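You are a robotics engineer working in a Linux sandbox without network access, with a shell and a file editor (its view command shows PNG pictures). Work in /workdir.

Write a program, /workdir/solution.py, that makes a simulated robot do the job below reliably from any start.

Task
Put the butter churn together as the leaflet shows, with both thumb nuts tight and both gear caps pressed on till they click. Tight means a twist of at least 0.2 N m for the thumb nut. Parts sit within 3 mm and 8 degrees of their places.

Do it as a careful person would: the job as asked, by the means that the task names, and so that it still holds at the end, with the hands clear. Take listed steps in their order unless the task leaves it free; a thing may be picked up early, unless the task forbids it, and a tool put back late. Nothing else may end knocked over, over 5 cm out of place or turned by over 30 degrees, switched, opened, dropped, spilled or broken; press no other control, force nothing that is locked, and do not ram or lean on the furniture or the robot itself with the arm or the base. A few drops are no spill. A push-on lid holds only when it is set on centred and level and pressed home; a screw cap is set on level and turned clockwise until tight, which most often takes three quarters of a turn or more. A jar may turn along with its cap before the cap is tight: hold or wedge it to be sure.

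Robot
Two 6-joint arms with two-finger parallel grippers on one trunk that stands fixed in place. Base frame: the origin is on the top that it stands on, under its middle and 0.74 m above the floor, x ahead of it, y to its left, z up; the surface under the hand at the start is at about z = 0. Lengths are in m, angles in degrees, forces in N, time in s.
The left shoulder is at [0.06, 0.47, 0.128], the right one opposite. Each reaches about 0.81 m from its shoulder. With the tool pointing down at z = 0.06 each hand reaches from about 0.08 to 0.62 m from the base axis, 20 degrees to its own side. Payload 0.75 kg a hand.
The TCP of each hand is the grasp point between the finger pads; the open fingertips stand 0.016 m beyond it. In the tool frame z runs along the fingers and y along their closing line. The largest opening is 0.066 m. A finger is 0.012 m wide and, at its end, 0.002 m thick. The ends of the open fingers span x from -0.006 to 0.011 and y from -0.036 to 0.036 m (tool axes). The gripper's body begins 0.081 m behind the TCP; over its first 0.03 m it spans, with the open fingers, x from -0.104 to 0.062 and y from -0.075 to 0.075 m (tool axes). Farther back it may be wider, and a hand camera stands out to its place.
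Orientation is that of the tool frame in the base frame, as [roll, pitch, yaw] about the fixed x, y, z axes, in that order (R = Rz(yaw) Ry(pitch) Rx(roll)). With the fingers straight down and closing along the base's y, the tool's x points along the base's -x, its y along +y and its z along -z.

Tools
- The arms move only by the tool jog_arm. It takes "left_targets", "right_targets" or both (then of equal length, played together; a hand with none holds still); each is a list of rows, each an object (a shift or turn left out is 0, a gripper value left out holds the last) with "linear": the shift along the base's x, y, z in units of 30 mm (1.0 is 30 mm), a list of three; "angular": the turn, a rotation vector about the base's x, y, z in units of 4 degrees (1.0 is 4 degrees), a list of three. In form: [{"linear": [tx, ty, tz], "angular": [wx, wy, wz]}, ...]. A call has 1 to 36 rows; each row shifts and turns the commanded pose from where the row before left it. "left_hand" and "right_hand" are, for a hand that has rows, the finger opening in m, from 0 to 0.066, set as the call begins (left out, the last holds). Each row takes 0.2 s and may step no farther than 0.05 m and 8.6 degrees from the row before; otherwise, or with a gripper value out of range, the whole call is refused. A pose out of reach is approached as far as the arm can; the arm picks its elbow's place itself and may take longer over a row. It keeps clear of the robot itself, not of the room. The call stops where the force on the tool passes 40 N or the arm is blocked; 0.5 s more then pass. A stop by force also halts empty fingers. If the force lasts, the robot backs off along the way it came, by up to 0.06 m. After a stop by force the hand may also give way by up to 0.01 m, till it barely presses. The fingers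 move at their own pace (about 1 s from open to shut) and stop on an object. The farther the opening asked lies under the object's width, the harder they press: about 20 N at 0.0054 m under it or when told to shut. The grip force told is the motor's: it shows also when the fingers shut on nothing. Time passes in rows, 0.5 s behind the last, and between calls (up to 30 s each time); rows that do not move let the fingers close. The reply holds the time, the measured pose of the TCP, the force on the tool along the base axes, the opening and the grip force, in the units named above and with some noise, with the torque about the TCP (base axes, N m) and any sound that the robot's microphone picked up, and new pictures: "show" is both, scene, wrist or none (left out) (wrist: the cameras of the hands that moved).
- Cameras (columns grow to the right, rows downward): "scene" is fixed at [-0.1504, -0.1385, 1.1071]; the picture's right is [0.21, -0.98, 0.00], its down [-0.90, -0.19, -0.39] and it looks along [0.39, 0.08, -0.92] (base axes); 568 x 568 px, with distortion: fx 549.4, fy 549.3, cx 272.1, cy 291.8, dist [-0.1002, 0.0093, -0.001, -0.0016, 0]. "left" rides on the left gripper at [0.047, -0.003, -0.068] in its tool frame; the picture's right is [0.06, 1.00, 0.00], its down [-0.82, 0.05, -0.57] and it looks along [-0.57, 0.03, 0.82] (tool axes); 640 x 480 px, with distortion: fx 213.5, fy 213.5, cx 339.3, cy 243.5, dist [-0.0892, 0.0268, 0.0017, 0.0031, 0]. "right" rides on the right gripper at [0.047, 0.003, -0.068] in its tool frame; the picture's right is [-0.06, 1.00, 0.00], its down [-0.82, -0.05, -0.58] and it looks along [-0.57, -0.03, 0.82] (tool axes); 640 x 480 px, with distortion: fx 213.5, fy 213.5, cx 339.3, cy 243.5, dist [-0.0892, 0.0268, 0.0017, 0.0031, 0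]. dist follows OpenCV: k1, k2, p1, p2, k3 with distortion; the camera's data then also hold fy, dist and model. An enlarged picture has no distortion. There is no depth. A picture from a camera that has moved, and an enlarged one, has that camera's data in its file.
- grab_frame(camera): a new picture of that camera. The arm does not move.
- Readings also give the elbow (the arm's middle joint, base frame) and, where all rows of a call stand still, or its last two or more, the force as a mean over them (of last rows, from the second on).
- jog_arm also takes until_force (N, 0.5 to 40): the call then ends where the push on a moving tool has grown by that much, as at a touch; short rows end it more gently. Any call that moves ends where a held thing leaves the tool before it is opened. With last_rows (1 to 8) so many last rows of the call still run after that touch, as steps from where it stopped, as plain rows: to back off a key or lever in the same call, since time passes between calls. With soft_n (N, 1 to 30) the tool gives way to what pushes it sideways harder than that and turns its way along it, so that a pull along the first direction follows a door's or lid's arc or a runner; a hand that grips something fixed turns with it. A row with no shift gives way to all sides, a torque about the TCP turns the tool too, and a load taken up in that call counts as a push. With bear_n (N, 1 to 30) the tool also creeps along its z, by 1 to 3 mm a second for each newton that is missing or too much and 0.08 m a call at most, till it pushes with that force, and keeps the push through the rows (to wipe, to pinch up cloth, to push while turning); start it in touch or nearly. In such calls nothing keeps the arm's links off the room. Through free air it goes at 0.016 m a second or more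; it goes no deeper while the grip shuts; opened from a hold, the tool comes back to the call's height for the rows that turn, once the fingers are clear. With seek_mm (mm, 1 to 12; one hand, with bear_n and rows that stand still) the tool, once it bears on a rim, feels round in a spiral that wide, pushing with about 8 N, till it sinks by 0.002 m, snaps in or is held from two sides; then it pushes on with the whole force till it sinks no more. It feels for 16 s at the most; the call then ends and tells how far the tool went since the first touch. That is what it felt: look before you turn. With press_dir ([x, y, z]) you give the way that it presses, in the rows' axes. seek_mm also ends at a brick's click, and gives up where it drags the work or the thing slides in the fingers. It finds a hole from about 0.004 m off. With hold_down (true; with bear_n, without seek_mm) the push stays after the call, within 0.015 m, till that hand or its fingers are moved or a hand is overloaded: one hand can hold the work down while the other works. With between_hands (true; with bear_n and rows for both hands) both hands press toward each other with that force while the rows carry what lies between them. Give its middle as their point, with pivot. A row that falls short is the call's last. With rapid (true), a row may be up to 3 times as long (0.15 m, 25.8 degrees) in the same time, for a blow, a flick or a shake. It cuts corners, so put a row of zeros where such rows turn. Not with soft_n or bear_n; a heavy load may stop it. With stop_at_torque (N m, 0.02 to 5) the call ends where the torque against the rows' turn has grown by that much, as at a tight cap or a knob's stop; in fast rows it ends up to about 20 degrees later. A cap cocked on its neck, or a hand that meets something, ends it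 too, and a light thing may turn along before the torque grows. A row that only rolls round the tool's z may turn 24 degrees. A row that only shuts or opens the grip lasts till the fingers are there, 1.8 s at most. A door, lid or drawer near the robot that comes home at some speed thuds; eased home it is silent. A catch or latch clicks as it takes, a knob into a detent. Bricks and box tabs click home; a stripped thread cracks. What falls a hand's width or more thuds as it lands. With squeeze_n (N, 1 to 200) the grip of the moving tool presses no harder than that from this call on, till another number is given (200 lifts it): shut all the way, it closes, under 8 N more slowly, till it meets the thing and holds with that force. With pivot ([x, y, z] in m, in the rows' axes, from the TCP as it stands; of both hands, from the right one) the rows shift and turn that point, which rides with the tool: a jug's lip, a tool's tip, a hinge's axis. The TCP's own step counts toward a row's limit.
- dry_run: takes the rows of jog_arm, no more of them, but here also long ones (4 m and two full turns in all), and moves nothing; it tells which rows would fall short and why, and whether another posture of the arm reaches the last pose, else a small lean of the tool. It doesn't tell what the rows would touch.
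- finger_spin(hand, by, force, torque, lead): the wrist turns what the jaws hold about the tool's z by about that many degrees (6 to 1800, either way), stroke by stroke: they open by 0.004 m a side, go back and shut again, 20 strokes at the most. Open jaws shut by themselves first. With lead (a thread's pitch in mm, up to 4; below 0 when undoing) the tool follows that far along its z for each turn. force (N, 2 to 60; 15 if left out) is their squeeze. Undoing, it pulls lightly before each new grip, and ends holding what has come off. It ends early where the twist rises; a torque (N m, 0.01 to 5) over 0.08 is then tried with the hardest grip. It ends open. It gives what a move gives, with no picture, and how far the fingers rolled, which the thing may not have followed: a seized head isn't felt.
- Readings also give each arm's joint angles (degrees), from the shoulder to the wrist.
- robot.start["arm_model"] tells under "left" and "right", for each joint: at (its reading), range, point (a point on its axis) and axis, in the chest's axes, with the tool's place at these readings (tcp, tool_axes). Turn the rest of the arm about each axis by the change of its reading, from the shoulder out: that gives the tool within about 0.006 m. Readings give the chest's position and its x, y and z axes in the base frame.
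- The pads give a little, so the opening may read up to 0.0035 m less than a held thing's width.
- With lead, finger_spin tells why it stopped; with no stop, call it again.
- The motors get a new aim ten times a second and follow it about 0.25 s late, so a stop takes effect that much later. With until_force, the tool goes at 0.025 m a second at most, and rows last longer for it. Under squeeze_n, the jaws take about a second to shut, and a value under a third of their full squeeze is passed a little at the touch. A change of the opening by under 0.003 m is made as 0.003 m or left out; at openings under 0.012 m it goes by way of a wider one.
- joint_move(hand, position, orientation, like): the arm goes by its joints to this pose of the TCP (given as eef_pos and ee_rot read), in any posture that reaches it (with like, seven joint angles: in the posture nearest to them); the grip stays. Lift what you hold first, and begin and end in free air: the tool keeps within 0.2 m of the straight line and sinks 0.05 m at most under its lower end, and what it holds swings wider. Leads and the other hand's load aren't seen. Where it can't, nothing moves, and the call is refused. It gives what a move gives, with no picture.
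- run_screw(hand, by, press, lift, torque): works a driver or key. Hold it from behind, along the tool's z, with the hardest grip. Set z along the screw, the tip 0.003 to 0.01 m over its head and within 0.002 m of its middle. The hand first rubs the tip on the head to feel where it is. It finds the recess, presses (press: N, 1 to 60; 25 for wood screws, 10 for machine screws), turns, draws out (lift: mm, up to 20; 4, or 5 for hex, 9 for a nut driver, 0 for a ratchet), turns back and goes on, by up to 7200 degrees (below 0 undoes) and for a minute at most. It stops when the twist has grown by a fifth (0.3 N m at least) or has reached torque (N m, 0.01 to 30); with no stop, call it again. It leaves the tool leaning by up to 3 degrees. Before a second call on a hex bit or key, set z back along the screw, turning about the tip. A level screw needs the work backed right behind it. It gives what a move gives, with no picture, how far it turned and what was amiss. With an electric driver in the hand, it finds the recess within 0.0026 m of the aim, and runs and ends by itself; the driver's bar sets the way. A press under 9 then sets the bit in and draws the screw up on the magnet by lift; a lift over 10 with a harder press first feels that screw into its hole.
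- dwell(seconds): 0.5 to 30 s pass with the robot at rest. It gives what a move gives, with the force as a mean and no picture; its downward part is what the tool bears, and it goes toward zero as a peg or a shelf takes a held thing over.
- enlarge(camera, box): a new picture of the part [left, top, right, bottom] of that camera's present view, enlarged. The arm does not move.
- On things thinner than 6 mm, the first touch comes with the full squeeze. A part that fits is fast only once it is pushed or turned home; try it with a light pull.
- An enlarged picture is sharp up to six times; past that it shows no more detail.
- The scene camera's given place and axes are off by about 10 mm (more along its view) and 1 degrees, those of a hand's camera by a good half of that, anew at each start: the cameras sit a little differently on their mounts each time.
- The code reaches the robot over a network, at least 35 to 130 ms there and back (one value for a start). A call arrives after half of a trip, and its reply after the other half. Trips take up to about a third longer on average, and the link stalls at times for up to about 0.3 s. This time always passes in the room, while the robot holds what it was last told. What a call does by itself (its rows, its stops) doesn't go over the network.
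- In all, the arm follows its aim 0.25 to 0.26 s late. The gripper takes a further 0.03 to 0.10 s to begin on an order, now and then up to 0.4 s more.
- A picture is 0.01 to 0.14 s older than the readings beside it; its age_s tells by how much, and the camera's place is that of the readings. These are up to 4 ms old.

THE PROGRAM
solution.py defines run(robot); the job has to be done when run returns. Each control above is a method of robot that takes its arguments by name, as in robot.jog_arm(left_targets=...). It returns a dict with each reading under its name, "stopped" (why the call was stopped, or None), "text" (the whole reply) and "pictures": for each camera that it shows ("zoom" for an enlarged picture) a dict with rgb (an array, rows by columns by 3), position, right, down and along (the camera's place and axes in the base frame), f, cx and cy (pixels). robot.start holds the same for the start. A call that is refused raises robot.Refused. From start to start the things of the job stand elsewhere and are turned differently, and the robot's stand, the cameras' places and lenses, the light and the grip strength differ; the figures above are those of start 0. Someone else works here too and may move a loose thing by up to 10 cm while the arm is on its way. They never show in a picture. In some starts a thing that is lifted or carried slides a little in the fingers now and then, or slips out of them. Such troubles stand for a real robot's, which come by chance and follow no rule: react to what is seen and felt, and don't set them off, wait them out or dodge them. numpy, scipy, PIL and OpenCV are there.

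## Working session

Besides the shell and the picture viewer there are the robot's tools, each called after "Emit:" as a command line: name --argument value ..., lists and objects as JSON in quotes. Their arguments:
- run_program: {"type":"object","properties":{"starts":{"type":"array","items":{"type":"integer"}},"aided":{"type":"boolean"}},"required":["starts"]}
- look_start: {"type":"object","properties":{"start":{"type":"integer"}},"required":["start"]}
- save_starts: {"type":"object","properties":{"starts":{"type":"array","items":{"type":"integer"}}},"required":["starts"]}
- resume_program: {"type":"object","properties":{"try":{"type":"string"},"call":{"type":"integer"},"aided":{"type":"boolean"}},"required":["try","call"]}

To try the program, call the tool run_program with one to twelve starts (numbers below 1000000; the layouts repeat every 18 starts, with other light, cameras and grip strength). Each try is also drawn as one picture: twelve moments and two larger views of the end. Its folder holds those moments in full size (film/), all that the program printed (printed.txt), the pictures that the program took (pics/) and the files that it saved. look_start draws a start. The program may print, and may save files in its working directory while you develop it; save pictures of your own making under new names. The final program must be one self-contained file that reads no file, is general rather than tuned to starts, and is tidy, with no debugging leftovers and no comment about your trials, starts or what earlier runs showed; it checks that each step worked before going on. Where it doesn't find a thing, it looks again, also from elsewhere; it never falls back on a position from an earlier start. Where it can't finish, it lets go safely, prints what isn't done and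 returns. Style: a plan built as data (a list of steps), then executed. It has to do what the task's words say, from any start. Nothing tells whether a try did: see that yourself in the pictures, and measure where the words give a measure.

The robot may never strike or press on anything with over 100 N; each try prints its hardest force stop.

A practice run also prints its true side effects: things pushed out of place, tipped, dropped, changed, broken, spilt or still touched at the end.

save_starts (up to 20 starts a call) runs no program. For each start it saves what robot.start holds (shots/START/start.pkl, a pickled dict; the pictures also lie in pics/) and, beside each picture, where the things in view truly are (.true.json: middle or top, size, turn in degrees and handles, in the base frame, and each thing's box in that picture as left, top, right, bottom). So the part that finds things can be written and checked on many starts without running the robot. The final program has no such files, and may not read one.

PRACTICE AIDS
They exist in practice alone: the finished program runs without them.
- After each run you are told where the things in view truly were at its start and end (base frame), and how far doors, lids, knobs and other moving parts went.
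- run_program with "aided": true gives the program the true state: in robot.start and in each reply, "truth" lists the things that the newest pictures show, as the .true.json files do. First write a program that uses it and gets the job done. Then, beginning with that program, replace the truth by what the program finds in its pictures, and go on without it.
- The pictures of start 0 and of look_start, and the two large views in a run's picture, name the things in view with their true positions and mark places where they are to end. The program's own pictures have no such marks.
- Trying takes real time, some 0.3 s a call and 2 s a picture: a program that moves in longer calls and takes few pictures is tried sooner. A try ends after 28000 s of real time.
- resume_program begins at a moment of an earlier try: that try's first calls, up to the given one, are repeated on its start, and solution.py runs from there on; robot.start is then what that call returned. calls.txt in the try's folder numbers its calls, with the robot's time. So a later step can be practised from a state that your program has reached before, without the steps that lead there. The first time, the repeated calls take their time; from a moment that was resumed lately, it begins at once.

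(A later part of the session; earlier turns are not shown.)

```bash
cd /workdir && cat src/30_parts.py src/40_arm.py src/50_calibrate.py
```

```text
# ---------------------------------------------------------------- the gripper and the things

FINGER_EDGE = [(15.19, 14.67, -14), (9.15, 1.49, 16), (9.15, -0.08, 16), (-0.85, -0.08, 16), (-11.43, 2.89, -14)]
FINGER = [(16, (-0.85, 9.15), (-0.08, 1.49)), (-14, (-11.43, 15.19), (2.89, 14.67)), (-36, (-20, 20), (5, 25)),
          (-50, (-28, 30), (6, 29)), (-78, (-28, 30), (6, 29))]
GRIPPER_BODY = [Hull([*product((-24, 24), (-77, 77), [-76]), *product((-35, 35), (-77, 77), [-100, -114])]),
                Hull(product((24, 64), (-13, 13), (-100, -68))),
                Hull(product((-118, -35), (-24, 24), (-148, -99))),
                Hull(product((-38, 38), (-38, 38), (-225, -112)))]
PAD, FINGERTIP = np.array([3, 0, 13]), np.array([4.15, 0, 16])
ARM_LINK = Hull(product((-20, 320), (-35, 35), (-35, 35)))


def finger_points(points, opening):
    return [(np.array(points) + Y * opening / 2) * [1, side, 1] for side in (1, -1)]


@lru_cache(maxsize=None)
def fingers(opening):
    levels = [list(product(xs, ys, [z])) for z, xs, ys in FINGER]
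    return [Hull(points) for part in (levels[:3], levels[2:]) for points in finger_points(sum(part, []), opening)]


def finger_edges(opening):
    left, right = finger_points(FINGER_EDGE, opening)
    return Shape(1.0).wire(left).wire(right)


BOARD_HEIGHT = 12.0
BOARD_SIZES = {"dasher board": (260, 240), "lid board": (260, 280)}
BOARDS = {name: Shape(5).prism([rectangle(*size)], 0, BOARD_HEIGHT, 2) for name, size in BOARD_SIZES.items()}
HOLDER, HOLDER_FLOOR = (-85, 75), 16.0
HOLDER_SHAPE = Shape(3).turned([(16, BOARD_HEIGHT), (16, 36)], [(5, HOLDER_FLOOR), (5, 36)], at=HOLDER)

PLATE_SIZE, PLATE_TOP, BEARING_TOP, JAR_TOP, STUD_TOP, POST_SPAN = (200, 140), 17.5, 46.0, 120.0, 145.0, 78.0
LID_THICKNESS, AXLE, BOSS_TOP = 6.7, (0, 55), 15.2


def stand_shape():
    bearing = Shape(1.5).turned([(12, 24, 0, 0.3), (12, BEARING_TOP, 0.5)], [(4.8, 24), (4.8, BEARING_TOP - 2.6), (7.4, BEARING_TOP)])
    post = Shape(2).turned([(9, PLATE_TOP), (9, 22), (5.4, 22), (5.4, JAR_TOP - 1), (2.8, JAR_TOP - 1), (2.8, STUD_TOP, 0.8)])
    jar = Shape(5).turned([(59.8, PLATE_TOP), (59.8, JAR_TOP)], [(56.7, 22), (56.7, JAR_TOP)], solid=False)
    return (Shape(5).prism([rectangle(*PLATE_SIZE)], 0, PLATE_TOP, 2.5).joined(bearing, weight=2).joined(jar, weight=0.4)
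            .joined(post, shift(POST_SPAN)).joined(post, shift(-POST_SPAN)))


def shaft_shape():
    return (Shape(1.5).turned([(4, 0, 1.5), (4, 20), (10.5, 20), (10.5, 24)]).prism([rectangle(7.9, 7.9)], 24, 85)
            .turned([(4, 85), (4, 108.6, 0.5)]).prism([rectangle(5.3, 5.3)], 108.6, 122).turned([(2.2, 122), (2.2, 130, 1.5)]))


def paddle_shape():
    shape = Shape(2.5).prism([polar(12.1, np.arange(24) * 15), rectangle(8.7, 8.7)[::-1]], 0, 22)
    for quarter in range(4):
        shape = shape.joined(Shape(2.5).prism([rectangle(38, 7) + [27, 0]], 0, 22, 1), turn(Z, 90 * quarter))
    return shape


def spacer_shape():
    return Shape(1.5).turned([(11.4, 0, 0, 0), (12, 0.6), (12, 13.4), (11.4, 14, 0, 0.3)], [(6.2, 0), (6.2, 13), (7.2, 14)])


def lid_shape():
    top = LID_THICKNESS
    shape = Shape(3).turned([(63, 0), (63, top, 0.7)], [(8.5, 0), (8.5, top - 0.8), (9.3, top)])
    for x in (POST_SPAN, -POST_SPAN):
        ear = Shape(2).turned([(13.5, 0), (13.5, top, 0.5)], [(3.7, 0), (3.7, top - 1), (4.7, top)], at=(x, 0))
        shape = shape.joined(ear.prism([rectangle(14, 23) + [x - np.sign(x) * 14, 0]], 0, top - 0.3))
    knob = Shape(2).turned([(10, top), (10, top + 8, 0, 0), (11, top + 8, 0, 0), (11, 29.5, 3)], at=(0, -40))
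    axle = Shape(1).turned([(8, top), (8, BOSS_TOP), (4.9, BOSS_TOP), (4.9, 28, 1), (2.2, 28), (2.2, 36, 1)], at=AXLE)
    return shape.joined(knob).joined(axle)


def nut_shape():
    body, face = (polar(np.tile([radius, radius - 0.85], 24), np.arange(48) * 7.5) for radius in (13.6, 13.05))
    return (Shape(1.5).prism([body], 4.2, 13.35, upright=False, weight=0.7, gap=rectangle(10, 10))
            .prism([face], 13.35, 14, upright=False, foot=0, gap=rectangle(10, 10))
            .turned([(8.5, 0, 0.5), (8.5, 4.2, 0, 0), (7.5, 4.2, 0, 0), (7.5, 14, 0, 0)], [(3.45, 0), (3.45, 13), (4.45, 14)]))


def bushing_shape():
    return Shape(1.5).turned([(8, 0, 0.5), (8, 8.5, 0, 0), (12.5, 8.5), (12.5, 15.5), (12, 16, 0, 0.3)],
                             [(4.3, 0), (4.3, 15.3), (5, 16)])


def wheel_shape():
    teeth = toothed(32, [(37.2, 1.97), (40, 1.66), (42.35, 0.65)])
    disc = Shape(2.5).prism([teeth, polar(5.3, -np.arange(24) * 15)], 0, 12, upright=False)
    handle = Shape(2).turned([(5.5, 12), (5.5, 17, 0, 0), (8.5, 20, 2), (9.1, 46, 4)], at=(27.5, 0))
    return handle.joined(disc, turn(Z, 360 / 64))


def gear_shape():
    teeth = toothed(12, [(12.2, 1.93), (15.08, 1.54), (17.27, 0.62)])
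    shape = Shape(1.5).prism([teeth, rectangle(5.94, 5.94)[::-1]], 0, 12, upright=False)
    shape.edges[np.linalg.norm(shape.edges[:, :2], axis=1) < 6, 13] *= 2.5
    return shape


def cap_shape():
    return Shape(1.0).turned([(8.35, 0, 0.5), (8.35, 11), (4.9, 14)])


@dataclass(eq=False)
class Kind:
    """A kind of part, with its origin under its middle.

    It fits the same after a turn by `period` degrees (0: any turn), its finest pattern repeats after
    `ripple` degrees, and it may be found tipped by up to `tumble` degrees (90: both faces are alike).
    It is pinched at `grip`, where it is `width` wide, from one of the `azimuths`, and it goes on
    its guide by its `holes`.
    """

    name: str
    shape: Shape
    hue: str = "wood"
    period: float = 0
    ripple: float = 0
    tumble: float = 180
    grip: tuple = (0, 0, 7)
    width: float = 0
    azimuths: tuple = tuple(range(0, 360, 15))
    holes: tuple = ((0, 0),)

    def __post_init__(self):
        self.balls = self.shape.balls()
        rims = self.shape.edges[self.shape.edges[:, 6:12].any(1)]
        points, roundings = rims[:, :3], rims[:, 12:13]
        self.height = np.max(points[:, 2:] + roundings)
        self.radius = np.linalg.norm(points[:, :2], axis=1).max()
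        self.middle = self.height / 2 * Z
        self.size = np.hypot(self.radius, self.height / 2)
        directions = unit(list(product((-2, -1, 0, 1, 2), (-2, -1, 0, 1, 2), (-2, 0, 2))))
        farthest = np.argmax(points @ directions.T + roundings, 0)
        self.hull = Hull(points[farthest] + roundings[farthest] * directions)

    def turned(self, axes):
        """The part after that turn about its middle."""
        return pose(self.middle) @ axes @ pose(-self.middle)

    def alike(self, place, reference):
        """Of the places that look the same as that one, the nearest to the reference."""
        if self.tumble == 90 and place[:3, 2] @ reference[:3, 2] < 0:
            place = place @ self.turned(turn(X, 180))
        spin, step = heading(inverse(place) @ reference), self.period or self.ripple
        return place @ turn(Z, step * round(spin / step) if step else spin)


STAND = Kind("stand", stand_shape(), period=180, ripple=180)
STAND.balls = np.vstack([STAND.balls, [(*polar(58.3, angle), z, 2) for angle in range(0, 360, 8) for z in (45, 70, 95)]])
SHAFT = Kind("shaft", shaft_shape(), period=90, ripple=90, grip=(0, 0, 102), width=8)
PADDLE = Kind("paddle", paddle_shape(), period=90, ripple=90, tumble=90, grip=(0, 0, 17), width=24.2, azimuths=(45, 135, 225, 315))
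SPACER = Kind("spacer", spacer_shape(), "blue", tumble=90, width=24)
LID = Kind("lid", lid_shape(), "red", period=360, ripple=360, tumble=20, grip=(0, -40, 18), width=22,
           azimuths=(240, 255, 270, 285, 300), holes=((POST_SPAN, 0), (-POST_SPAN, 0)))
NUT = Kind("thumb nut", nut_shape(), "brass", ripple=15, grip=(0, 0, 6), width=26.5)
BUSHING = Kind("bushing", bushing_shape(), "white", grip=(0, 0, 13), width=25)
WHEEL = Kind("crank wheel", wheel_shape(), "white", period=360, ripple=11.25, tumble=20, grip=(27.5, 0, 30), width=18,
             azimuths=tuple(range(-90, 105, 15)))
GEAR = Kind("small gear", gear_shape(), "brass", period=90, ripple=30, tumble=90, grip=(0, 0, 6.5), width=33.5,
            azimuths=tuple(range(15, 360, 30)))
CAP = Kind("gear cap", cap_shape(), "green", grip=(0, 0, 6.5), width=16.7)
LOOKALIKES = (NUT, GEAR, BUSHING)


# ---------------------------------------------------------------- arms

class Linkage:
    """An arm's geometry. Its six angles, in degrees, are waist, shoulder and elbow, then roll,
    pitch and spin of the wrist; all are zero when the arm points straight ahead."""

    TOOL = pose(axes=np.array([[0, 0, 1.0], [0, 1, 0], [-1, 0, 0]]))

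    def __init__(self, model, chest_height):
        points = np.array(model["point"]) * 1000
        tcp = np.array(model["tcp"]) * 1000
        self.shoulder = points[1] + chest_height * Z
        self.upper, self.fore, self.hand = np.linalg.norm(np.diff([*points[[1, 3, 5]], tcp], axis=0), axis=1)
        start = self.angles(pose(tcp + chest_height * Z, np.array(model["tool_axes"]).T))
        real = [0, 1, 3, 4, 5, 6]
        self.limits = np.array(model["range"])[real]
        self.limits[1:3] += (start - np.array(model["at"])[real])[1:3, None]

    def frames(self, angles):
        """The frames of upper arm, forearm and tool."""
        upper = pose(self.shoulder) @ turn(Z, angles[0]) @ turn(Y, angles[1])
        fore = upper @ shift(x=self.upper) @ turn(Y, angles[2]) @ turn(X, angles[3])
        wrist = fore @ shift(x=self.fore) @ turn(Y, angles[4]) @ turn(X, angles[5])
        return upper, fore, wrist @ shift(x=self.hand) @ self.TOOL

    def tool(self, angles):
        return self.frames(angles)[2]

    def angles(self, tool):
        x, y, z = tool[:3, 3] - self.hand * tool[:3, 2] - self.shoulder
        bend = np.arccos(np.clip((x * x + y * y + z * z - self.upper ** 2 - self.fore ** 2)
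                                 / (2 * self.upper * self.fore), -1, 1))
        rise = np.arctan2(z, np.hypot(x, y)) + np.arctan2(self.fore * np.sin(bend), self.upper + self.fore * np.cos(bend))
        waist = np.arctan2(y, x)
        rest = (rotation(waist * Z) @ rotation((bend - rise) * Y)).T @ tool[:3, :3] @ self.TOOL[:3, :3].T
        return np.degrees([waist, -rise, bend, np.arctan2(rest[1, 0], -rest[2, 0]),
                           np.arccos(np.clip(rest[0, 0], -1, 1)), np.arctan2(rest[0, 1], rest[0, 2])])

    def slack(self, angles):
        """How many degrees the arm is from a joint's end, from full stretch and from a straight wrist."""
        return min(np.min(angles - self.limits[:, 0]), np.min(self.limits[:, 1] - angles),
                   (angles[2] - 12) / 2, angles[4] - 12, 100 - abs(angles[3]))


class Arm:
    """One arm with its hand camera. Poses are true ones unless they are called readings."""

    def __init__(self, robot, name):
        self.robot, self.name = robot, name
        self.linkage = Linkage(robot.start["arm_model"][name], round(1000 * robot.start["chest position"][2]))
        self.offsets = np.zeros(6)
        self.flange = np.eye(4)
        self.lens = View(robot.start["pictures"][name])
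        self.note(robot.start)
        self.mount = self.told_mount = inverse(self.reading) @ self.lens.frame
        self.mount_score = 0.0
        self.jaws = self.opening
        self.load = None
        self.clicks = 0

    def note(self, reply):
        position, angles, force = (np.array(reply[f"{self.name}_{key}"]) for key in ("eef_pos", "ee_rot", "wrist_force"))
        self.reading = pose(1000 * position, Rotation.from_euler("xyz", angles, degrees=True).as_matrix())
        self.force, self.twist = force, reply[f"{self.name}_wrist_torque"] @ self.reading[:3, 2]
        self.opening = 1000 * reply[f"{self.name}_opening"]
        return reply

    def unload(self):
        if self.load:
            self.load.place = self.tool @ self.load.grip
            self.load.grip = self.load = None

    def true(self, reading):
        return self.linkage.tool(self.linkage.angles(reading) + self.offsets) @ self.flange

    def angles(self, tool):
        """The angles that the motors read when the tool truly is at that pose."""
        return self.linkage.angles(tool @ inverse(self.flange)) - self.offsets

    def told(self, tool):
        return self.linkage.tool(self.angles(tool))

    @property
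    def tool(self):
        return self.true(self.reading)

    def slack(self, tool):
        return self.linkage.slack(self.angles(tool))

    def reaches(self, tool):
        """Whether the arm can take that pose; close to its own base the robot is asked."""
        here, there = self.linkage.angles(self.reading), self.angles(tool)
        if self.linkage.slack(there) < 2 or there[2] < 132:
            return self.linkage.slack(there) >= 2
        stops = [self.linkage.tool(here + share * (there - here)) for share in np.linspace(0, 1, 7)]
        steps = [change(*pair) for pair in zip(stops, stops[1:])]
        return "fall short" not in self.robot.dry_run(**{f"{self.name}_targets": as_rows(steps)})["text"]

    def raised(self, tool, height, inward=0.0):
        """That pose at least so high, and drawn toward the shoulder as asked or as reach demands."""
        home = (self.linkage.shoulder - tool[:3, 3]) * [1, 1, 0]
        inward = min(inward, max(np.linalg.norm(home) - 220, 0))
        for extra in range(0, 200, 10):
            result = pose(max(height - tool[2, 3], 0) * Z + (inward + extra) * unit(home)) @ tool
            if self.slack(result) > min(3, self.slack(tool) - 0.01):
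                return result
        return tool

    def sweep(self, first, last):
        """Joint angles from first to last, in steps that a row can take."""
        shares = np.linspace(0, 1, 7)
        tools = [self.linkage.tool(first + share * (last - first)) for share in shares]
        count = int(6 * max(max(gap(a, b) / 36, np.degrees(np.linalg.norm(difference(a, b)[3:])) / 7.5)
                            for a, b in zip(tools, tools[1:]))) + 1
        return [first + (last - first) * (i + 1) / count for i in range(count)]

    def play(self, steps, jaws=None, **options):
        """Moves the command by the steps, one for each row: a shift and a rotation vector in base axes."""
        if jaws is not None:
            self.jaws = float(np.clip(jaws, 0, 66))
            options[f"{self.name}_hand"] = self.jaws / 1000
        rows = as_rows(steps)
        for first in range(0, len(rows), 36):
            reply = self.note(self.robot.jog_arm(**{f"{self.name}_targets": rows[first:first + 36]}, **options))
            self.clicks += "click" in reply["text"]
            if self.load and "left the tool" in (reply["stopped"] or ""):
                self.unload()
                raise Lost(f"a part slipped out of the {self.name} hand")
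            if reply["stopped"] and "stop_at_torque" in options:
                break
            if reply["stopped"]:
                raise Setback(f"the {self.name} arm was stopped: {reply['stopped']}")

    def follow(self, readings, jaws=None):
        self.play([change(*pair) for pair in zip([self.reading] + readings, readings)], jaws)

    def go(self, goal, stride):
        """Moves straight toward the goal, by as much as the tool is short of it."""
        self.follow(between(self.reading, self.told(goal), stride))

    def nudge(self, way, twist=(0, 0, 0)):
        self.play([np.r_[way, twist]])

    def settle(self, goal, within):
        """Works the tool through the joints' friction to a goal close by."""
        for _ in range(8):
            if gap(self.tool, goal) > within:
                self.play([0.8 * change(self.tool, goal)])

    def back_off(self):
        """Takes a push away, till the tool begins to rise."""
        height = self.reading[2, 3]
        for _ in range(12):
            if self.reading[2, 3] < height + 3:
                self.nudge(10 * Z)

    @property
    def spin(self):
        return self.linkage.angles(self.reading)[5]

    def roll(self, degrees, stride, sinking=0.0, **options):
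        """Turns the hand about its own axis, clockwise as seen from the wrist, and lowers it meanwhile."""
        count = int(abs(degrees) / stride) + 1
        self.play([np.r_[-sinking * Z, self.reading[:3, 2] * np.radians(degrees)] / count] * count, **options)

    def feel(self, degrees):
        """Turns the hand a little, and gives the twist against that."""
        self.play([np.r_[0, 0, 0, self.reading[:3, 2] * np.radians(degrees)], *np.zeros((2, 6))])
        return -self.twist

    def hold(self, rows, **options):
        self.play(np.zeros((rows, 6)), **options)

    def grip(self, jaws):
        """Opens or shuts the fingers and waits for them."""
        self.hold(2 + int(abs(jaws - self.opening) / 15), jaws=jaws)

    def picture(self, around=None, radius=0.0):
        """A new picture, if asked enlarged to a ball round that point."""
        if around is None:
            picture = self.robot.grab_frame(camera=self.name)["pictures"][self.name]
        else:
            self.lens.frame = self.tool @ self.mount
            half = np.clip(radius * self.lens.scale(around), 40, 230) * np.array([4 / 3, 1])
            size = np.array([self.lens.width, self.lens.height])
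            middle = np.clip(self.lens.project(around), half, size - half)
            box = np.r_[middle - half, middle + half].round().astype(int).tolist()
            picture = self.robot.enlarge(camera=self.name, box=box)["pictures"]["zoom"]
        view = View(picture)
        view.arm, view.reading = self, view.frame @ inverse(self.told_mount)
        view.screens = self.screens(self.posed(view).tool)
        return view

    def survey_picture(self):
        """A new picture of the whole view, with the fingers marked on it."""
        view = self.picture()
        view.cover(fingers(round(self.opening)), view.tool)
        view.screens = view.screens[len(fingers(0)):]
        return view

    def screens(self, tool):
        """What rides with the hand and hides things from its camera."""
        load = [(self.load.kind.shape, tool @ self.load.grip)] if self.load else []
        return [(finger, tool) for finger in fingers(round(self.opening))] + load

    def foreseen(self, tool):
        """The camera's view from that pose, without a picture."""
        view = copy(self.lens)
        view.frame, view.screens = tool @ self.mount, self.screens(tool)
        return view

    def posed(self, view):
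        view.tool = self.true(view.reading)
        view.frame = view.tool @ self.mount
        return view


def as_rows(steps):
    return [{"linear": (step[:3] / 30).tolist(), "angular": (np.degrees(step[3:]) / 4).tolist()} for step in np.array(steps)]


def gap(first, second):
    return np.linalg.norm(first[:3, 3] - second[:3, 3])


def change(start, end):
    """The shift and the rotation vector, in base axes, from one pose to another."""
    return np.r_[end[:3, 3] - start[:3, 3], rotation_vector(end[:3, :3] @ start[:3, :3].T)]


def between(start, end, stride):
    """Poses along the straight way, the end included."""
    way, spin = np.split(change(start, end), 2)
    count = int(max(np.linalg.norm(way) / stride, np.degrees(np.linalg.norm(spin)) / 7)) + 1
    return [pose(start[:3, 3] + share * way, rotation(share * spin) @ start[:3, :3])
            for share in np.arange(1, count + 1) / count]


def upright(position, azimuth=0.0, lean=0.0):
    """A tool pose with the fingers down. The camera looks toward the azimuth; a lean tips the
    fingers that way too."""
    return pose(position) @ turn(Z, azimuth) @ turn(Y, 180 - lean)


# ---------------------------------------------------------------- calibration

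class Map:
    """A grid over the table's top."""

    def __init__(self, low, high, pitch):
        self.low, self.pitch = np.array(low, float), pitch
        self.points = np.stack(np.meshgrid(*(np.arange(a, b, pitch) for a, b in zip(low, high)), indexing="ij"), -1)

    def sample(self, view, image, height):
        """The image laid out on the grid at that height, and where the view really shows it."""
        points = np.dstack([self.points, np.full(self.points.shape[:2], height)])
        pixels = view.project(points).astype(np.float32)
        ahead = unit(points - view.eye) @ view.frame[:3, 2] > 0.5
        free = cv2.remap(view.free, pixels, None, cv2.INTER_NEAREST) > 0
        return cv2.remap(image, pixels, None, cv2.INTER_LINEAR), ahead & free

    def stencil(self, shape, reach):
        """A function of x and y, sampled at this grid's pitch."""
        steps = np.arange(-(reach // self.pitch), reach // self.pitch + 1) * self.pitch
        return shape(np.stack(np.meshgrid(steps, steps, indexing="ij"), -1)).astype(np.float32)


def locate_camera(arm):
    """Finds how the camera sits on the hand from its view of the fingers."""
    view = arm.picture(apply(arm.tool, (5, 0, 0)), 48)
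    view.frame, view.screens = arm.told_mount, []
    edges = finger_edges(arm.opening)
    guesses = [np.eye(4)] + [place for _, place in slide(view, edges, np.eye(4), 12, keep=2)]
    best = max((fit([view], edges, guess, firmness(8, 8, 3, 3), (24, 14, 9, 6, 4, 3, 2)) for guess in guesses),
               key=lambda found: found.score)
    if best.score > arm.mount_score:
        arm.mount, arm.mount_score = inverse(best.place) @ arm.told_mount, best.score


def board_view(view):
    """The view with the boards in white on black; the red lid counts as hiding them."""
    image = view.blurred(1.0)
    red, green, blue = np.moveaxis(image, 2, 0)
    light = image.mean(2)
    mask = (light < 0.6 * np.percentile(light[view.free > 0], 75)) & (red > 1.12 * green) & (red > 1.2 * blue)
    mask = cv2.morphologyEx(mask.astype(np.uint8), cv2.MORPH_OPEN, np.ones((5, 5)))
    mask = cv2.morphologyEx(mask, cv2.MORPH_CLOSE, np.ones((9, 9)))
    result = view.showing(np.dstack([200 * mask] * 3))
    result.free = view.free * cv2.erode((red < 2.5 * green + 15).astype(np.uint8), np.ones((13, 13)))
    return result


def guess_boards(views):
    """The two boards' rough places: the dasher board is the one farther left."""
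    table = Map((20, -760), (600, 600), 8)
    votes, looks = np.zeros((2, *table.points.shape[:2]), np.float32)
    for view in views:
        mask, seen = table.sample(view, view.rgb[..., 0], BOARD_HEIGHT)
        votes += seen * (mask / 100 - 1)
        looks += seen
    scores = {}
    for spin in range(-130, -49, 5):
        def square(points):
            reach = np.abs(points @ turn(Z, spin)[:2, :2]).max(-1)
            return (reach < 120) - 1.0 * ((reach > 140) & (reach < 165))
        scores[spin] = cv2.filter2D(votes / (looks + 0.5), -1, table.stencil(square, 240), borderType=cv2.BORDER_CONSTANT)
    spins, scores = list(scores), np.array(list(scores.values()))
    places = []
    for _ in BOARDS:
        spin, *cell = np.unravel_index(scores.argmax(), scores.shape)
        middle = table.points[tuple(cell)]
        places.append(shift(*middle) @ turn(Z, spins[spin]))
        scores[:, np.linalg.norm(table.points - middle, axis=2) < 250] = -np.inf
    return dict(zip(BOARDS, sorted(places, key=lambda place: -place[1, 3])))


def calibrate(arms, views):
    """Finds the offsets of both arms' joints together with the boards' places, so that the
    boards' edges fit in all views. Gives those places and how well they fit."""
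    masks = [board_view(view) for view in views]
    guesses = guess_boards(masks)
    spread = np.r_[[1.5, 0.7, 0.7, 3, 1.5, 3, 0.3, 0.3, 0.3, 0.15, 0.15, 0.15] * 2, [40, 40, 8] * 2]

    def arrange(values):
        for arm, own in zip(arms, values[:24].reshape(2, 12)):
            arm.offsets, arm.flange = own[:6], pose(own[6:9], rotation(np.radians(own[9:])))
        boards = [guess @ shift(x, y) @ turn(Z, spin) for guess, (x, y, spin) in zip(guesses.values(), values[24:].reshape(2, 3))]
        return boards, [view.arm.true(view.reading) @ view.arm.mount for view in views]

    values = np.zeros(len(spread))
    for reach in (40, 40, 28, 20, 14, 14, 10, 10, 8, 6, 5, 4, 3, 3, 2.5, 2.5):
        nudged = [arrange(values + step) for step in 1e-3 * np.eye(len(values))]
        boards, cameras = arrange(values)
        matrix, pull, scores = np.diag(spread ** -2.0), -values / spread ** 2, []
        for (i, view), (j, shape) in product(enumerate(masks if reach > 7 else views), enumerate(BOARDS.values())):
            view.frame = cameras[i]
            trace = Trace(view, shape, boards[j], limit=200)
            if len(trace.points) < 10:
                continue
            width = 0.4 * reach
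            gaps, trust, best = trace.search(reach).pulls(boards[j], width)
            slopes = trace.jacobian(boards[j]) @ np.array(
                [difference(boards[j], cameras[i] @ inverse(c[i]) @ b[j]) * 1e3 for b, c in nudged]).T
            weighted = slopes.T * trace.weight * trace.contour * trust / (9 * width ** 2)
            matrix, pull = matrix + weighted @ slopes, pull + weighted @ gaps
            scores.extend(best[trace.contour])
        values += np.linalg.solve(matrix, pull)
    boards, _ = arrange(values)
    for view in views:
        view.arm.posed(view)
    return dict(zip(BOARDS, boards)), float(np.mean(scores))
```

```bash
cd /workdir && cat src/60_scene.py src/70_measure.py
```

```text
# ---------------------------------------------------------------- the table and the ways over it

@dataclass(eq=False)
class Thing:
    """A part. While an arm holds it, `grip` is its pose in that arm's tool frame and `origin` where it
    lay. It is `seen_by` the arm that has measured it since it was last touched, and `fitted` once
    it has been seen on its seat."""

    kind: Kind
    place: np.ndarray
    grip: np.ndarray = None
    origin: np.ndarray = None
    fitted: bool = False
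    seen_by: Arm = None
    tries: int = 0

    @property
    def middle(self):
        return apply(self.place, self.kind.middle)

    @property
    def tilt(self):
        return angle_between(self.place[:3, 2], Z)


def placed(frame, balls):
    return np.c_[apply(frame, balls[:, :3]), balls[:, 3]]


BOARD_BALLS = {name: shape.balls() for name, shape in BOARDS.items()}
BOARD_BALLS["dasher board"] = np.vstack([BOARD_BALLS["dasher board"], HOLDER_SHAPE.balls()])
LEAFLET_BALLS = np.array([(0.454 * up + 6, y, 0.891 * up, 8) for up in range(0, 300, 14) for y in range(-210, 211, 15)])
ROBOT_BALLS = np.array([(0, 0, z, 60 if z < 60 else 35) for z in range(0, 500, 20)]
                       + [(60 + x, side * 470 + y, z, 10) for side in (1, -1) for radius, z in ((98, 10), (60, 45), (60, 70))
                          for x, y in polar(radius, np.arange(0, 360, 8))])


class Scene:
    """What is known of the table: the fixed things, the parts and the arms."""

    def __init__(self, robot):
        self.robot = robot
        self.arms = [Arm(robot, "left"), Arm(robot, "right")]
        self.boards = {}
        self.clutter = np.zeros((0, 4))
        self.things = []
        self.seated = {}
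        self.false_hints = []
        self.misses = []
        self.surveys = 0

    def fitted(self, kind=None):
        return [thing for thing in self.things if thing.fitted and kind in (None, thing.kind)]

    def loose(self, kind):
        return [thing for thing in self.things if thing.kind is kind and thing not in self.seated.values()]

    def doubt(self, kind, arm, tool):
        """A cost for a grip that is like those that have failed."""
        return 4 * sum((other, hand) == (kind, arm) and np.linalg.norm(change(tried, tool)[3:]) < 0.5 for other, hand, tried in self.misses)

    def obstacles(self, *without):
        balls = [ROBOT_BALLS, self.clutter] + [placed(place, BOARD_BALLS[name]) for name, place in self.boards.items()]
        return np.vstack(balls + [placed(thing.place, thing.kind.balls) for thing in self.things
                                  if thing.grip is None and thing not in without])

    def ground(self, points):
        """The height of the table, board or plate under the points."""
        heights = np.zeros(np.shape(points)[:-1])
        slabs = [(place, BOARD_SIZES[name], BOARD_HEIGHT) for name, place in self.boards.items()]
        for place, size, top in slabs + [(stand.place, PLATE_SIZE, PLATE_TOP) for stand in self.fitted(STAND)]:
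            heights[np.all(np.abs(apply(inverse(place), points)[..., :2]) < np.array(size) / 2, -1)] = top
        return heights

    def room(self, hulls, frame, obstacles):
        """How far those solids are from the nearest obstacle or from the ground."""
        corners = apply(frame, np.vstack([hull.corners for hull in hulls]))
        near = obstacles[np.all((obstacles[:, :3] > corners.min(0) - 70) & (obstacles[:, :3] < corners.max(0) + 70), 1)]
        local = apply(inverse(frame), near[:, :3])
        return min(np.min(corners[:, 2] - self.ground(corners)),
                   *(np.min(hull.distance(local) - near[:, 3], initial=40) for hull in hulls))

    def body_room(self, arm, tool, obstacles):
        upper, fore, _ = arm.linkage.frames(arm.angles(tool))
        tall = obstacles[obstacles[:, 2] > 90]
        return min(self.room(GRIPPER_BODY, tool, obstacles), *(self.room([ARM_LINK], link, tall) for link in (upper, fore)))

    def travel_room(self, arm, tool, obstacles):
        rooms = [self.body_room(arm, tool, obstacles), self.room(fingers(round(max(arm.opening, arm.jaws))), tool, obstacles)]
        rooms += [self.room([arm.load.kind.hull], tool @ arm.load.grip, obstacles)] if arm.load else []
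        return min(rooms)

    def route(self, arm, goal):
        """The lowest way to the goal that keeps clear of everything, as legs of joint angles."""
        obstacles = self.obstacles()
        ends = [arm.tool, goal]
        rooms = [self.travel_room(arm, end, obstacles) for end in ends]
        best, best_margin = None, -np.inf
        for height, inward in product((0, 80, 120, 160, 200, 240, 280, 310), (0, 90)):
            high = [arm.raised(end, height, inward) for end in ends]
            stops = [arm.angles(end) for end in (ends[0], *high, goal)]
            legs = [arm.sweep(first, last) for first, last in zip(stops, stops[1:]) if np.abs(last - first).max() > 0.01]
            margin = np.inf
            for angles in sum(legs, []):
                tool = arm.linkage.tool(angles + arm.offsets)
                needed = min(25, *(room + 0.2 * gap(tool, end) - 2 for room, end in zip(rooms, ends)))
                margin = min(margin, self.travel_room(arm, tool, obstacles) - needed)
                if margin < min(best_margin, 0):
                    break
            if margin > best_margin:
                best, best_margin = legs, margin
            if margin >= 0:
                break
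        return best

    def travel(self, arm, goal, jaws=None):
        """Takes the arm to the goal, once the other arm is out of the way."""
        self.park(self.arms[arm is self.arms[0]])
        self.move(arm, goal, jaws)

    def move(self, arm, goal, jaws=None):
        if jaws is not None:
            arm.jaws = jaws
        arm.follow([arm.linkage.tool(angles) for leg in self.route(arm, goal) for angles in leg + leg[-1:]] or [arm.reading], jaws)
        if gap(arm.tool, goal) > 30:
            raise Setback(f"the {arm.name} arm did not get where it was going")

    def park(self, arm):
        goal = upright((240, np.sign(arm.linkage.shoulder[1]) * 540, 260))
        if gap(arm.tool, goal) > 30:
            self.move(arm, goal, 66)


# ---------------------------------------------------------------- close looks

CLOSE, FAR = (16, 10, 7, 5, 3), (6, 4, 3, 2.5, 2)


def merit(found):
    return (found.score - 0.15) * found.count ** 0.4


def best_fit(views, shape, guesses, prior, reach, screens=(), reaches=CLOSE):
    """The best of the fits from each guess and from its likeliest shifts by up to `reach` mm."""
    starts = [(guess, guess) for guess in guesses if len(guesses) < 20]
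    shifted = [(score, guess, place) for guess in guesses if reach for score, place in slide(views[0], shape, guess, reach, screens, keep=2)]
    starts += [entry[1:] for entry in sorted(shifted, key=lambda entry: -entry[0])[:24]]
    rough = [(fit(views, shape, place, prior, reaches[:2], screens, guess), guess) for guess, place in starts or [(guesses[0],) * 2]]
    rough.sort(key=lambda pair: -merit(pair[0]))
    fine = [fit(views, shape, found.place, prior, reaches[2:], screens, guess) for found, guess in rough[:5]]
    for found in fine:
        singles = [fit([view], shape, found.place, firmness(0.5, 0.5, 0.3, 0.3), reaches[2:], screens) for view in views]
        found.score = sum(single.score * single.count for single in singles) / (sum(single.count for single in singles) + 1e-9)
    return max(fine, key=merit)


def spun(kind, place):
    """The place, and those near it that a fit could not tell from it by itself."""
    return [place @ turn(Z, spin) for spin in ((0, -kind.ripple / 3, kind.ripple / 3) if 0 < kind.ripple < 45 else (0,))]


def insight(view, shape, place, point, radius):
    """How much the shape's edges near that point tell of its position, as an information matrix."""
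    trace = Trace(view, shape, place, limit=400)
    if not len(trace.points):
        return 1e-3 * np.eye(3)
    near = np.exp(-np.sum((apply(place, trace.points) - point) ** 2, 1) / radius ** 2)
    slopes = trace.jacobian(place)[:, :3]
    return (slopes.T * trace.weight * near) @ slopes + 1e-3 * np.eye(3)


def stereo(scene, arm, base, shape, place, points, radius):
    """Takes pictures of the shape round each of the points, from those two poses near `base` that
    tell most. The last ones taken come first."""
    obstacles, options = scene.obstacles(), []
    for offset in [(0, 0), *polar(22, np.arange(4) * 90), *polar(45, np.arange(8) * 45 + 22), *polar(75, np.arange(8) * 45)]:
        tools = (shift(*offset, up) @ base for up in (0, 20, 45, 80))
        tool = next((t for t in tools if arm.slack(t) > 2 and scene.travel_room(arm, t, obstacles) > 17), None)
        if tool is not None:
            options.append((tool, np.array([insight(arm.foreseen(tool), shape, place, point, 0.7 * radius) for point in points])))
    pairs = sorted(combinations(options, 2), key=lambda two: np.einsum("kii->", np.linalg.inv(two[0][1] + two[1][1])))
    pair = next((two for two in pairs[:40] if all(arm.reaches(tool) for tool, _ in two)), None)
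    if pair is None:
        raise Setback("there is no place to look from")
    views = []
    for tool, _ in sorted(pair, key=lambda option: -gap(option[0], base)):
        scene.travel(arm, tool)
        views += [arm.picture(point, radius) for point in points]
    return views[::-1]


def spins(kind):
    """Turns about the part's axis, so many that a fit from one of them finds the true one."""
    span = kind.period or kind.ripple
    return [turn(Z, spin) for spin in np.arange(0, span, np.clip(kind.ripple / 3, span / 32, 15))] if span else [np.eye(4)]


def tumbles(kind):
    """Turns to all the directions that the part's axis may have."""
    count = int(np.clip(0.12 * kind.size ** 2, 70, 400)) if kind.tumble > 45 else 170
    heights = 1 - 2 * (np.arange(count) + 0.5) / count
    directions = np.c_[polar(np.sqrt(1 - heights ** 2), 137.508 * np.arange(count)), heights]
    rolls = spins(kind)[:{GEAR: 3, NUT: 1, SHAFT: 1}.get(kind)]
    return [swing(Z, direction) @ roll for direction in directions if angle_between(direction, Z) < kind.tumble + 3 for roll in rolls]


def find_pose(views, kind, middle, turns, reach, screens=(), reaches=CLOSE):
    """Finds how a part of that kind lies near that point."""
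    guesses = [pose(middle) @ axes @ pose(-kind.middle) for axes in turns]
    found = best_fit(views, kind.shape, guesses, firmness(10, 10, 12, 8), reach, screens, reaches)
    return best_fit(views, kind.shape, [found.place @ spin for spin in spins(kind)] + spun(kind, found.place)[1:],
                    firmness(4, 4, 5, 5), 2 * (len(spins(kind)) > 15), screens, reaches)


def measure_loose(scene, arm, thing, base):
    """Finds how a loose part lies, and makes sure that it is the right part."""
    kind = thing.kind
    views = stereo(scene, arm, base, kind.shape, thing.place, [thing.middle], 1.15 * kind.size + 16)
    screens = [(other.kind.shape, other.place) for other in scene.fitted() if gap(other.place, thing.place) < 200]
    level = [*spins(kind), *[turn(X, 180)] * (kind.tumble == 180 and kind is not SHAFT)]
    found = max(best_fit(views, kind.shape, spun(kind, thing.place), firmness(10, 5, 8, 8), 18, screens),
                find_pose(views, kind, thing.middle, level, 18, screens), key=merit)
    if found.score < 0.55 or kind.size < 20 and angle_between(found.place[:3, 2], Z) > 4:
        found = max(found, find_pose(views, kind, thing.middle, tumbles(kind), 18, screens), key=merit)
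    middle = apply(found.place, kind.middle)
    rivals = [find_pose(views, other, middle, [pose(axes=found.place) @ spin for spin in spins(other)[:3]], 4, screens)
              for other in LOOKALIKES if kind in LOOKALIKES and other is not kind]
    twins = [other for other in scene.fitted(kind) if np.linalg.norm(other.middle - middle) < 8]
    if found.score < 0.4 or twins or any(rival.score > found.score + 0.05 for rival in rivals):
        scene.false_hints.append((kind, thing.middle))
        raise Lost(f"the {kind.name} is not where it was seen")
    thing.place, thing.seen_by = kind.alike(found.place, np.eye(4)), arm


def measure_load(arm):
    """Finds how the part sits in the fingers; False if it cannot be made out."""
    thing, kind = arm.load, arm.load.kind
    if arm.opening < min(kind.width, kind.height) - 5:
        arm.unload()
        raise Lost(f"the {kind.name} is not in the fingers")
    view = arm.picture(apply(arm.tool @ thing.grip, kind.middle), 1.3 * kind.size + 4)
    view.screens = [screen for screen in view.screens if screen[0] is not kind.shape]
    found = best_fit([view], kind.shape, spun(kind, view.tool @ thing.grip), firmness(2, 2, 4, 5), 6)
    if found.score < 0.5:
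        pivots = [pose(PAD) @ turn(Y, tip) @ pose(-PAD) for tip in (-32, -20, -10, 10, 20, 32)]
        found = max(found, best_fit([view], kind.shape, [view.tool @ pivot @ thing.grip for pivot in pivots],
                                    firmness(4, 4, 6, 6), 10), key=merit)
    if found.score > 0.3:
        thing.grip = inverse(view.tool) @ kind.alike(found.place, view.tool @ thing.grip)
    thing.place = view.tool @ thing.grip
    return found.score > 0.3


def churn_shape(scene):
    """All that is put together so far, in the stand's frame."""
    stand, *parts = scene.fitted()
    shape = STAND.shape
    for part in parts:
        within = inverse(stand.place) @ part.place
        shape = shape.joined(part.kind.shape, pose(within[:3, 3]) @ turn(Z, heading(within)))
    return shape


def measure_churn(scene, views, spin, reach, screens=()):
    """Finds the place of the stand with all that is on it; `spin` is how well its turn is known."""
    stand = scene.fitted(STAND)[0]
    level = pose(stand.place[:3, 3]) @ turn(Z, heading(stand.place))
    found = best_fit(views, churn_shape(scene), [level], firmness(reach / 2, 1.5, 0.05, spin), reach, screens)
    if found.score < 0.25:
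        raise Lost("the stand is not where it was")
    move_churn(scene, found.place)


def move_churn(scene, place):
    correction = place @ inverse(scene.fitted(STAND)[0].place)
    for thing in {*scene.fitted(), *scene.seated.values()}:
        thing.place = correction @ thing.place


def measure_fitted(scene, views, thing, guesses, prior, reach):
    screens = [(other.kind.shape, other.place) for other in scene.fitted() if other is not thing]
    return best_fit(views, thing.kind.shape, guesses, prior, reach, screens)
```

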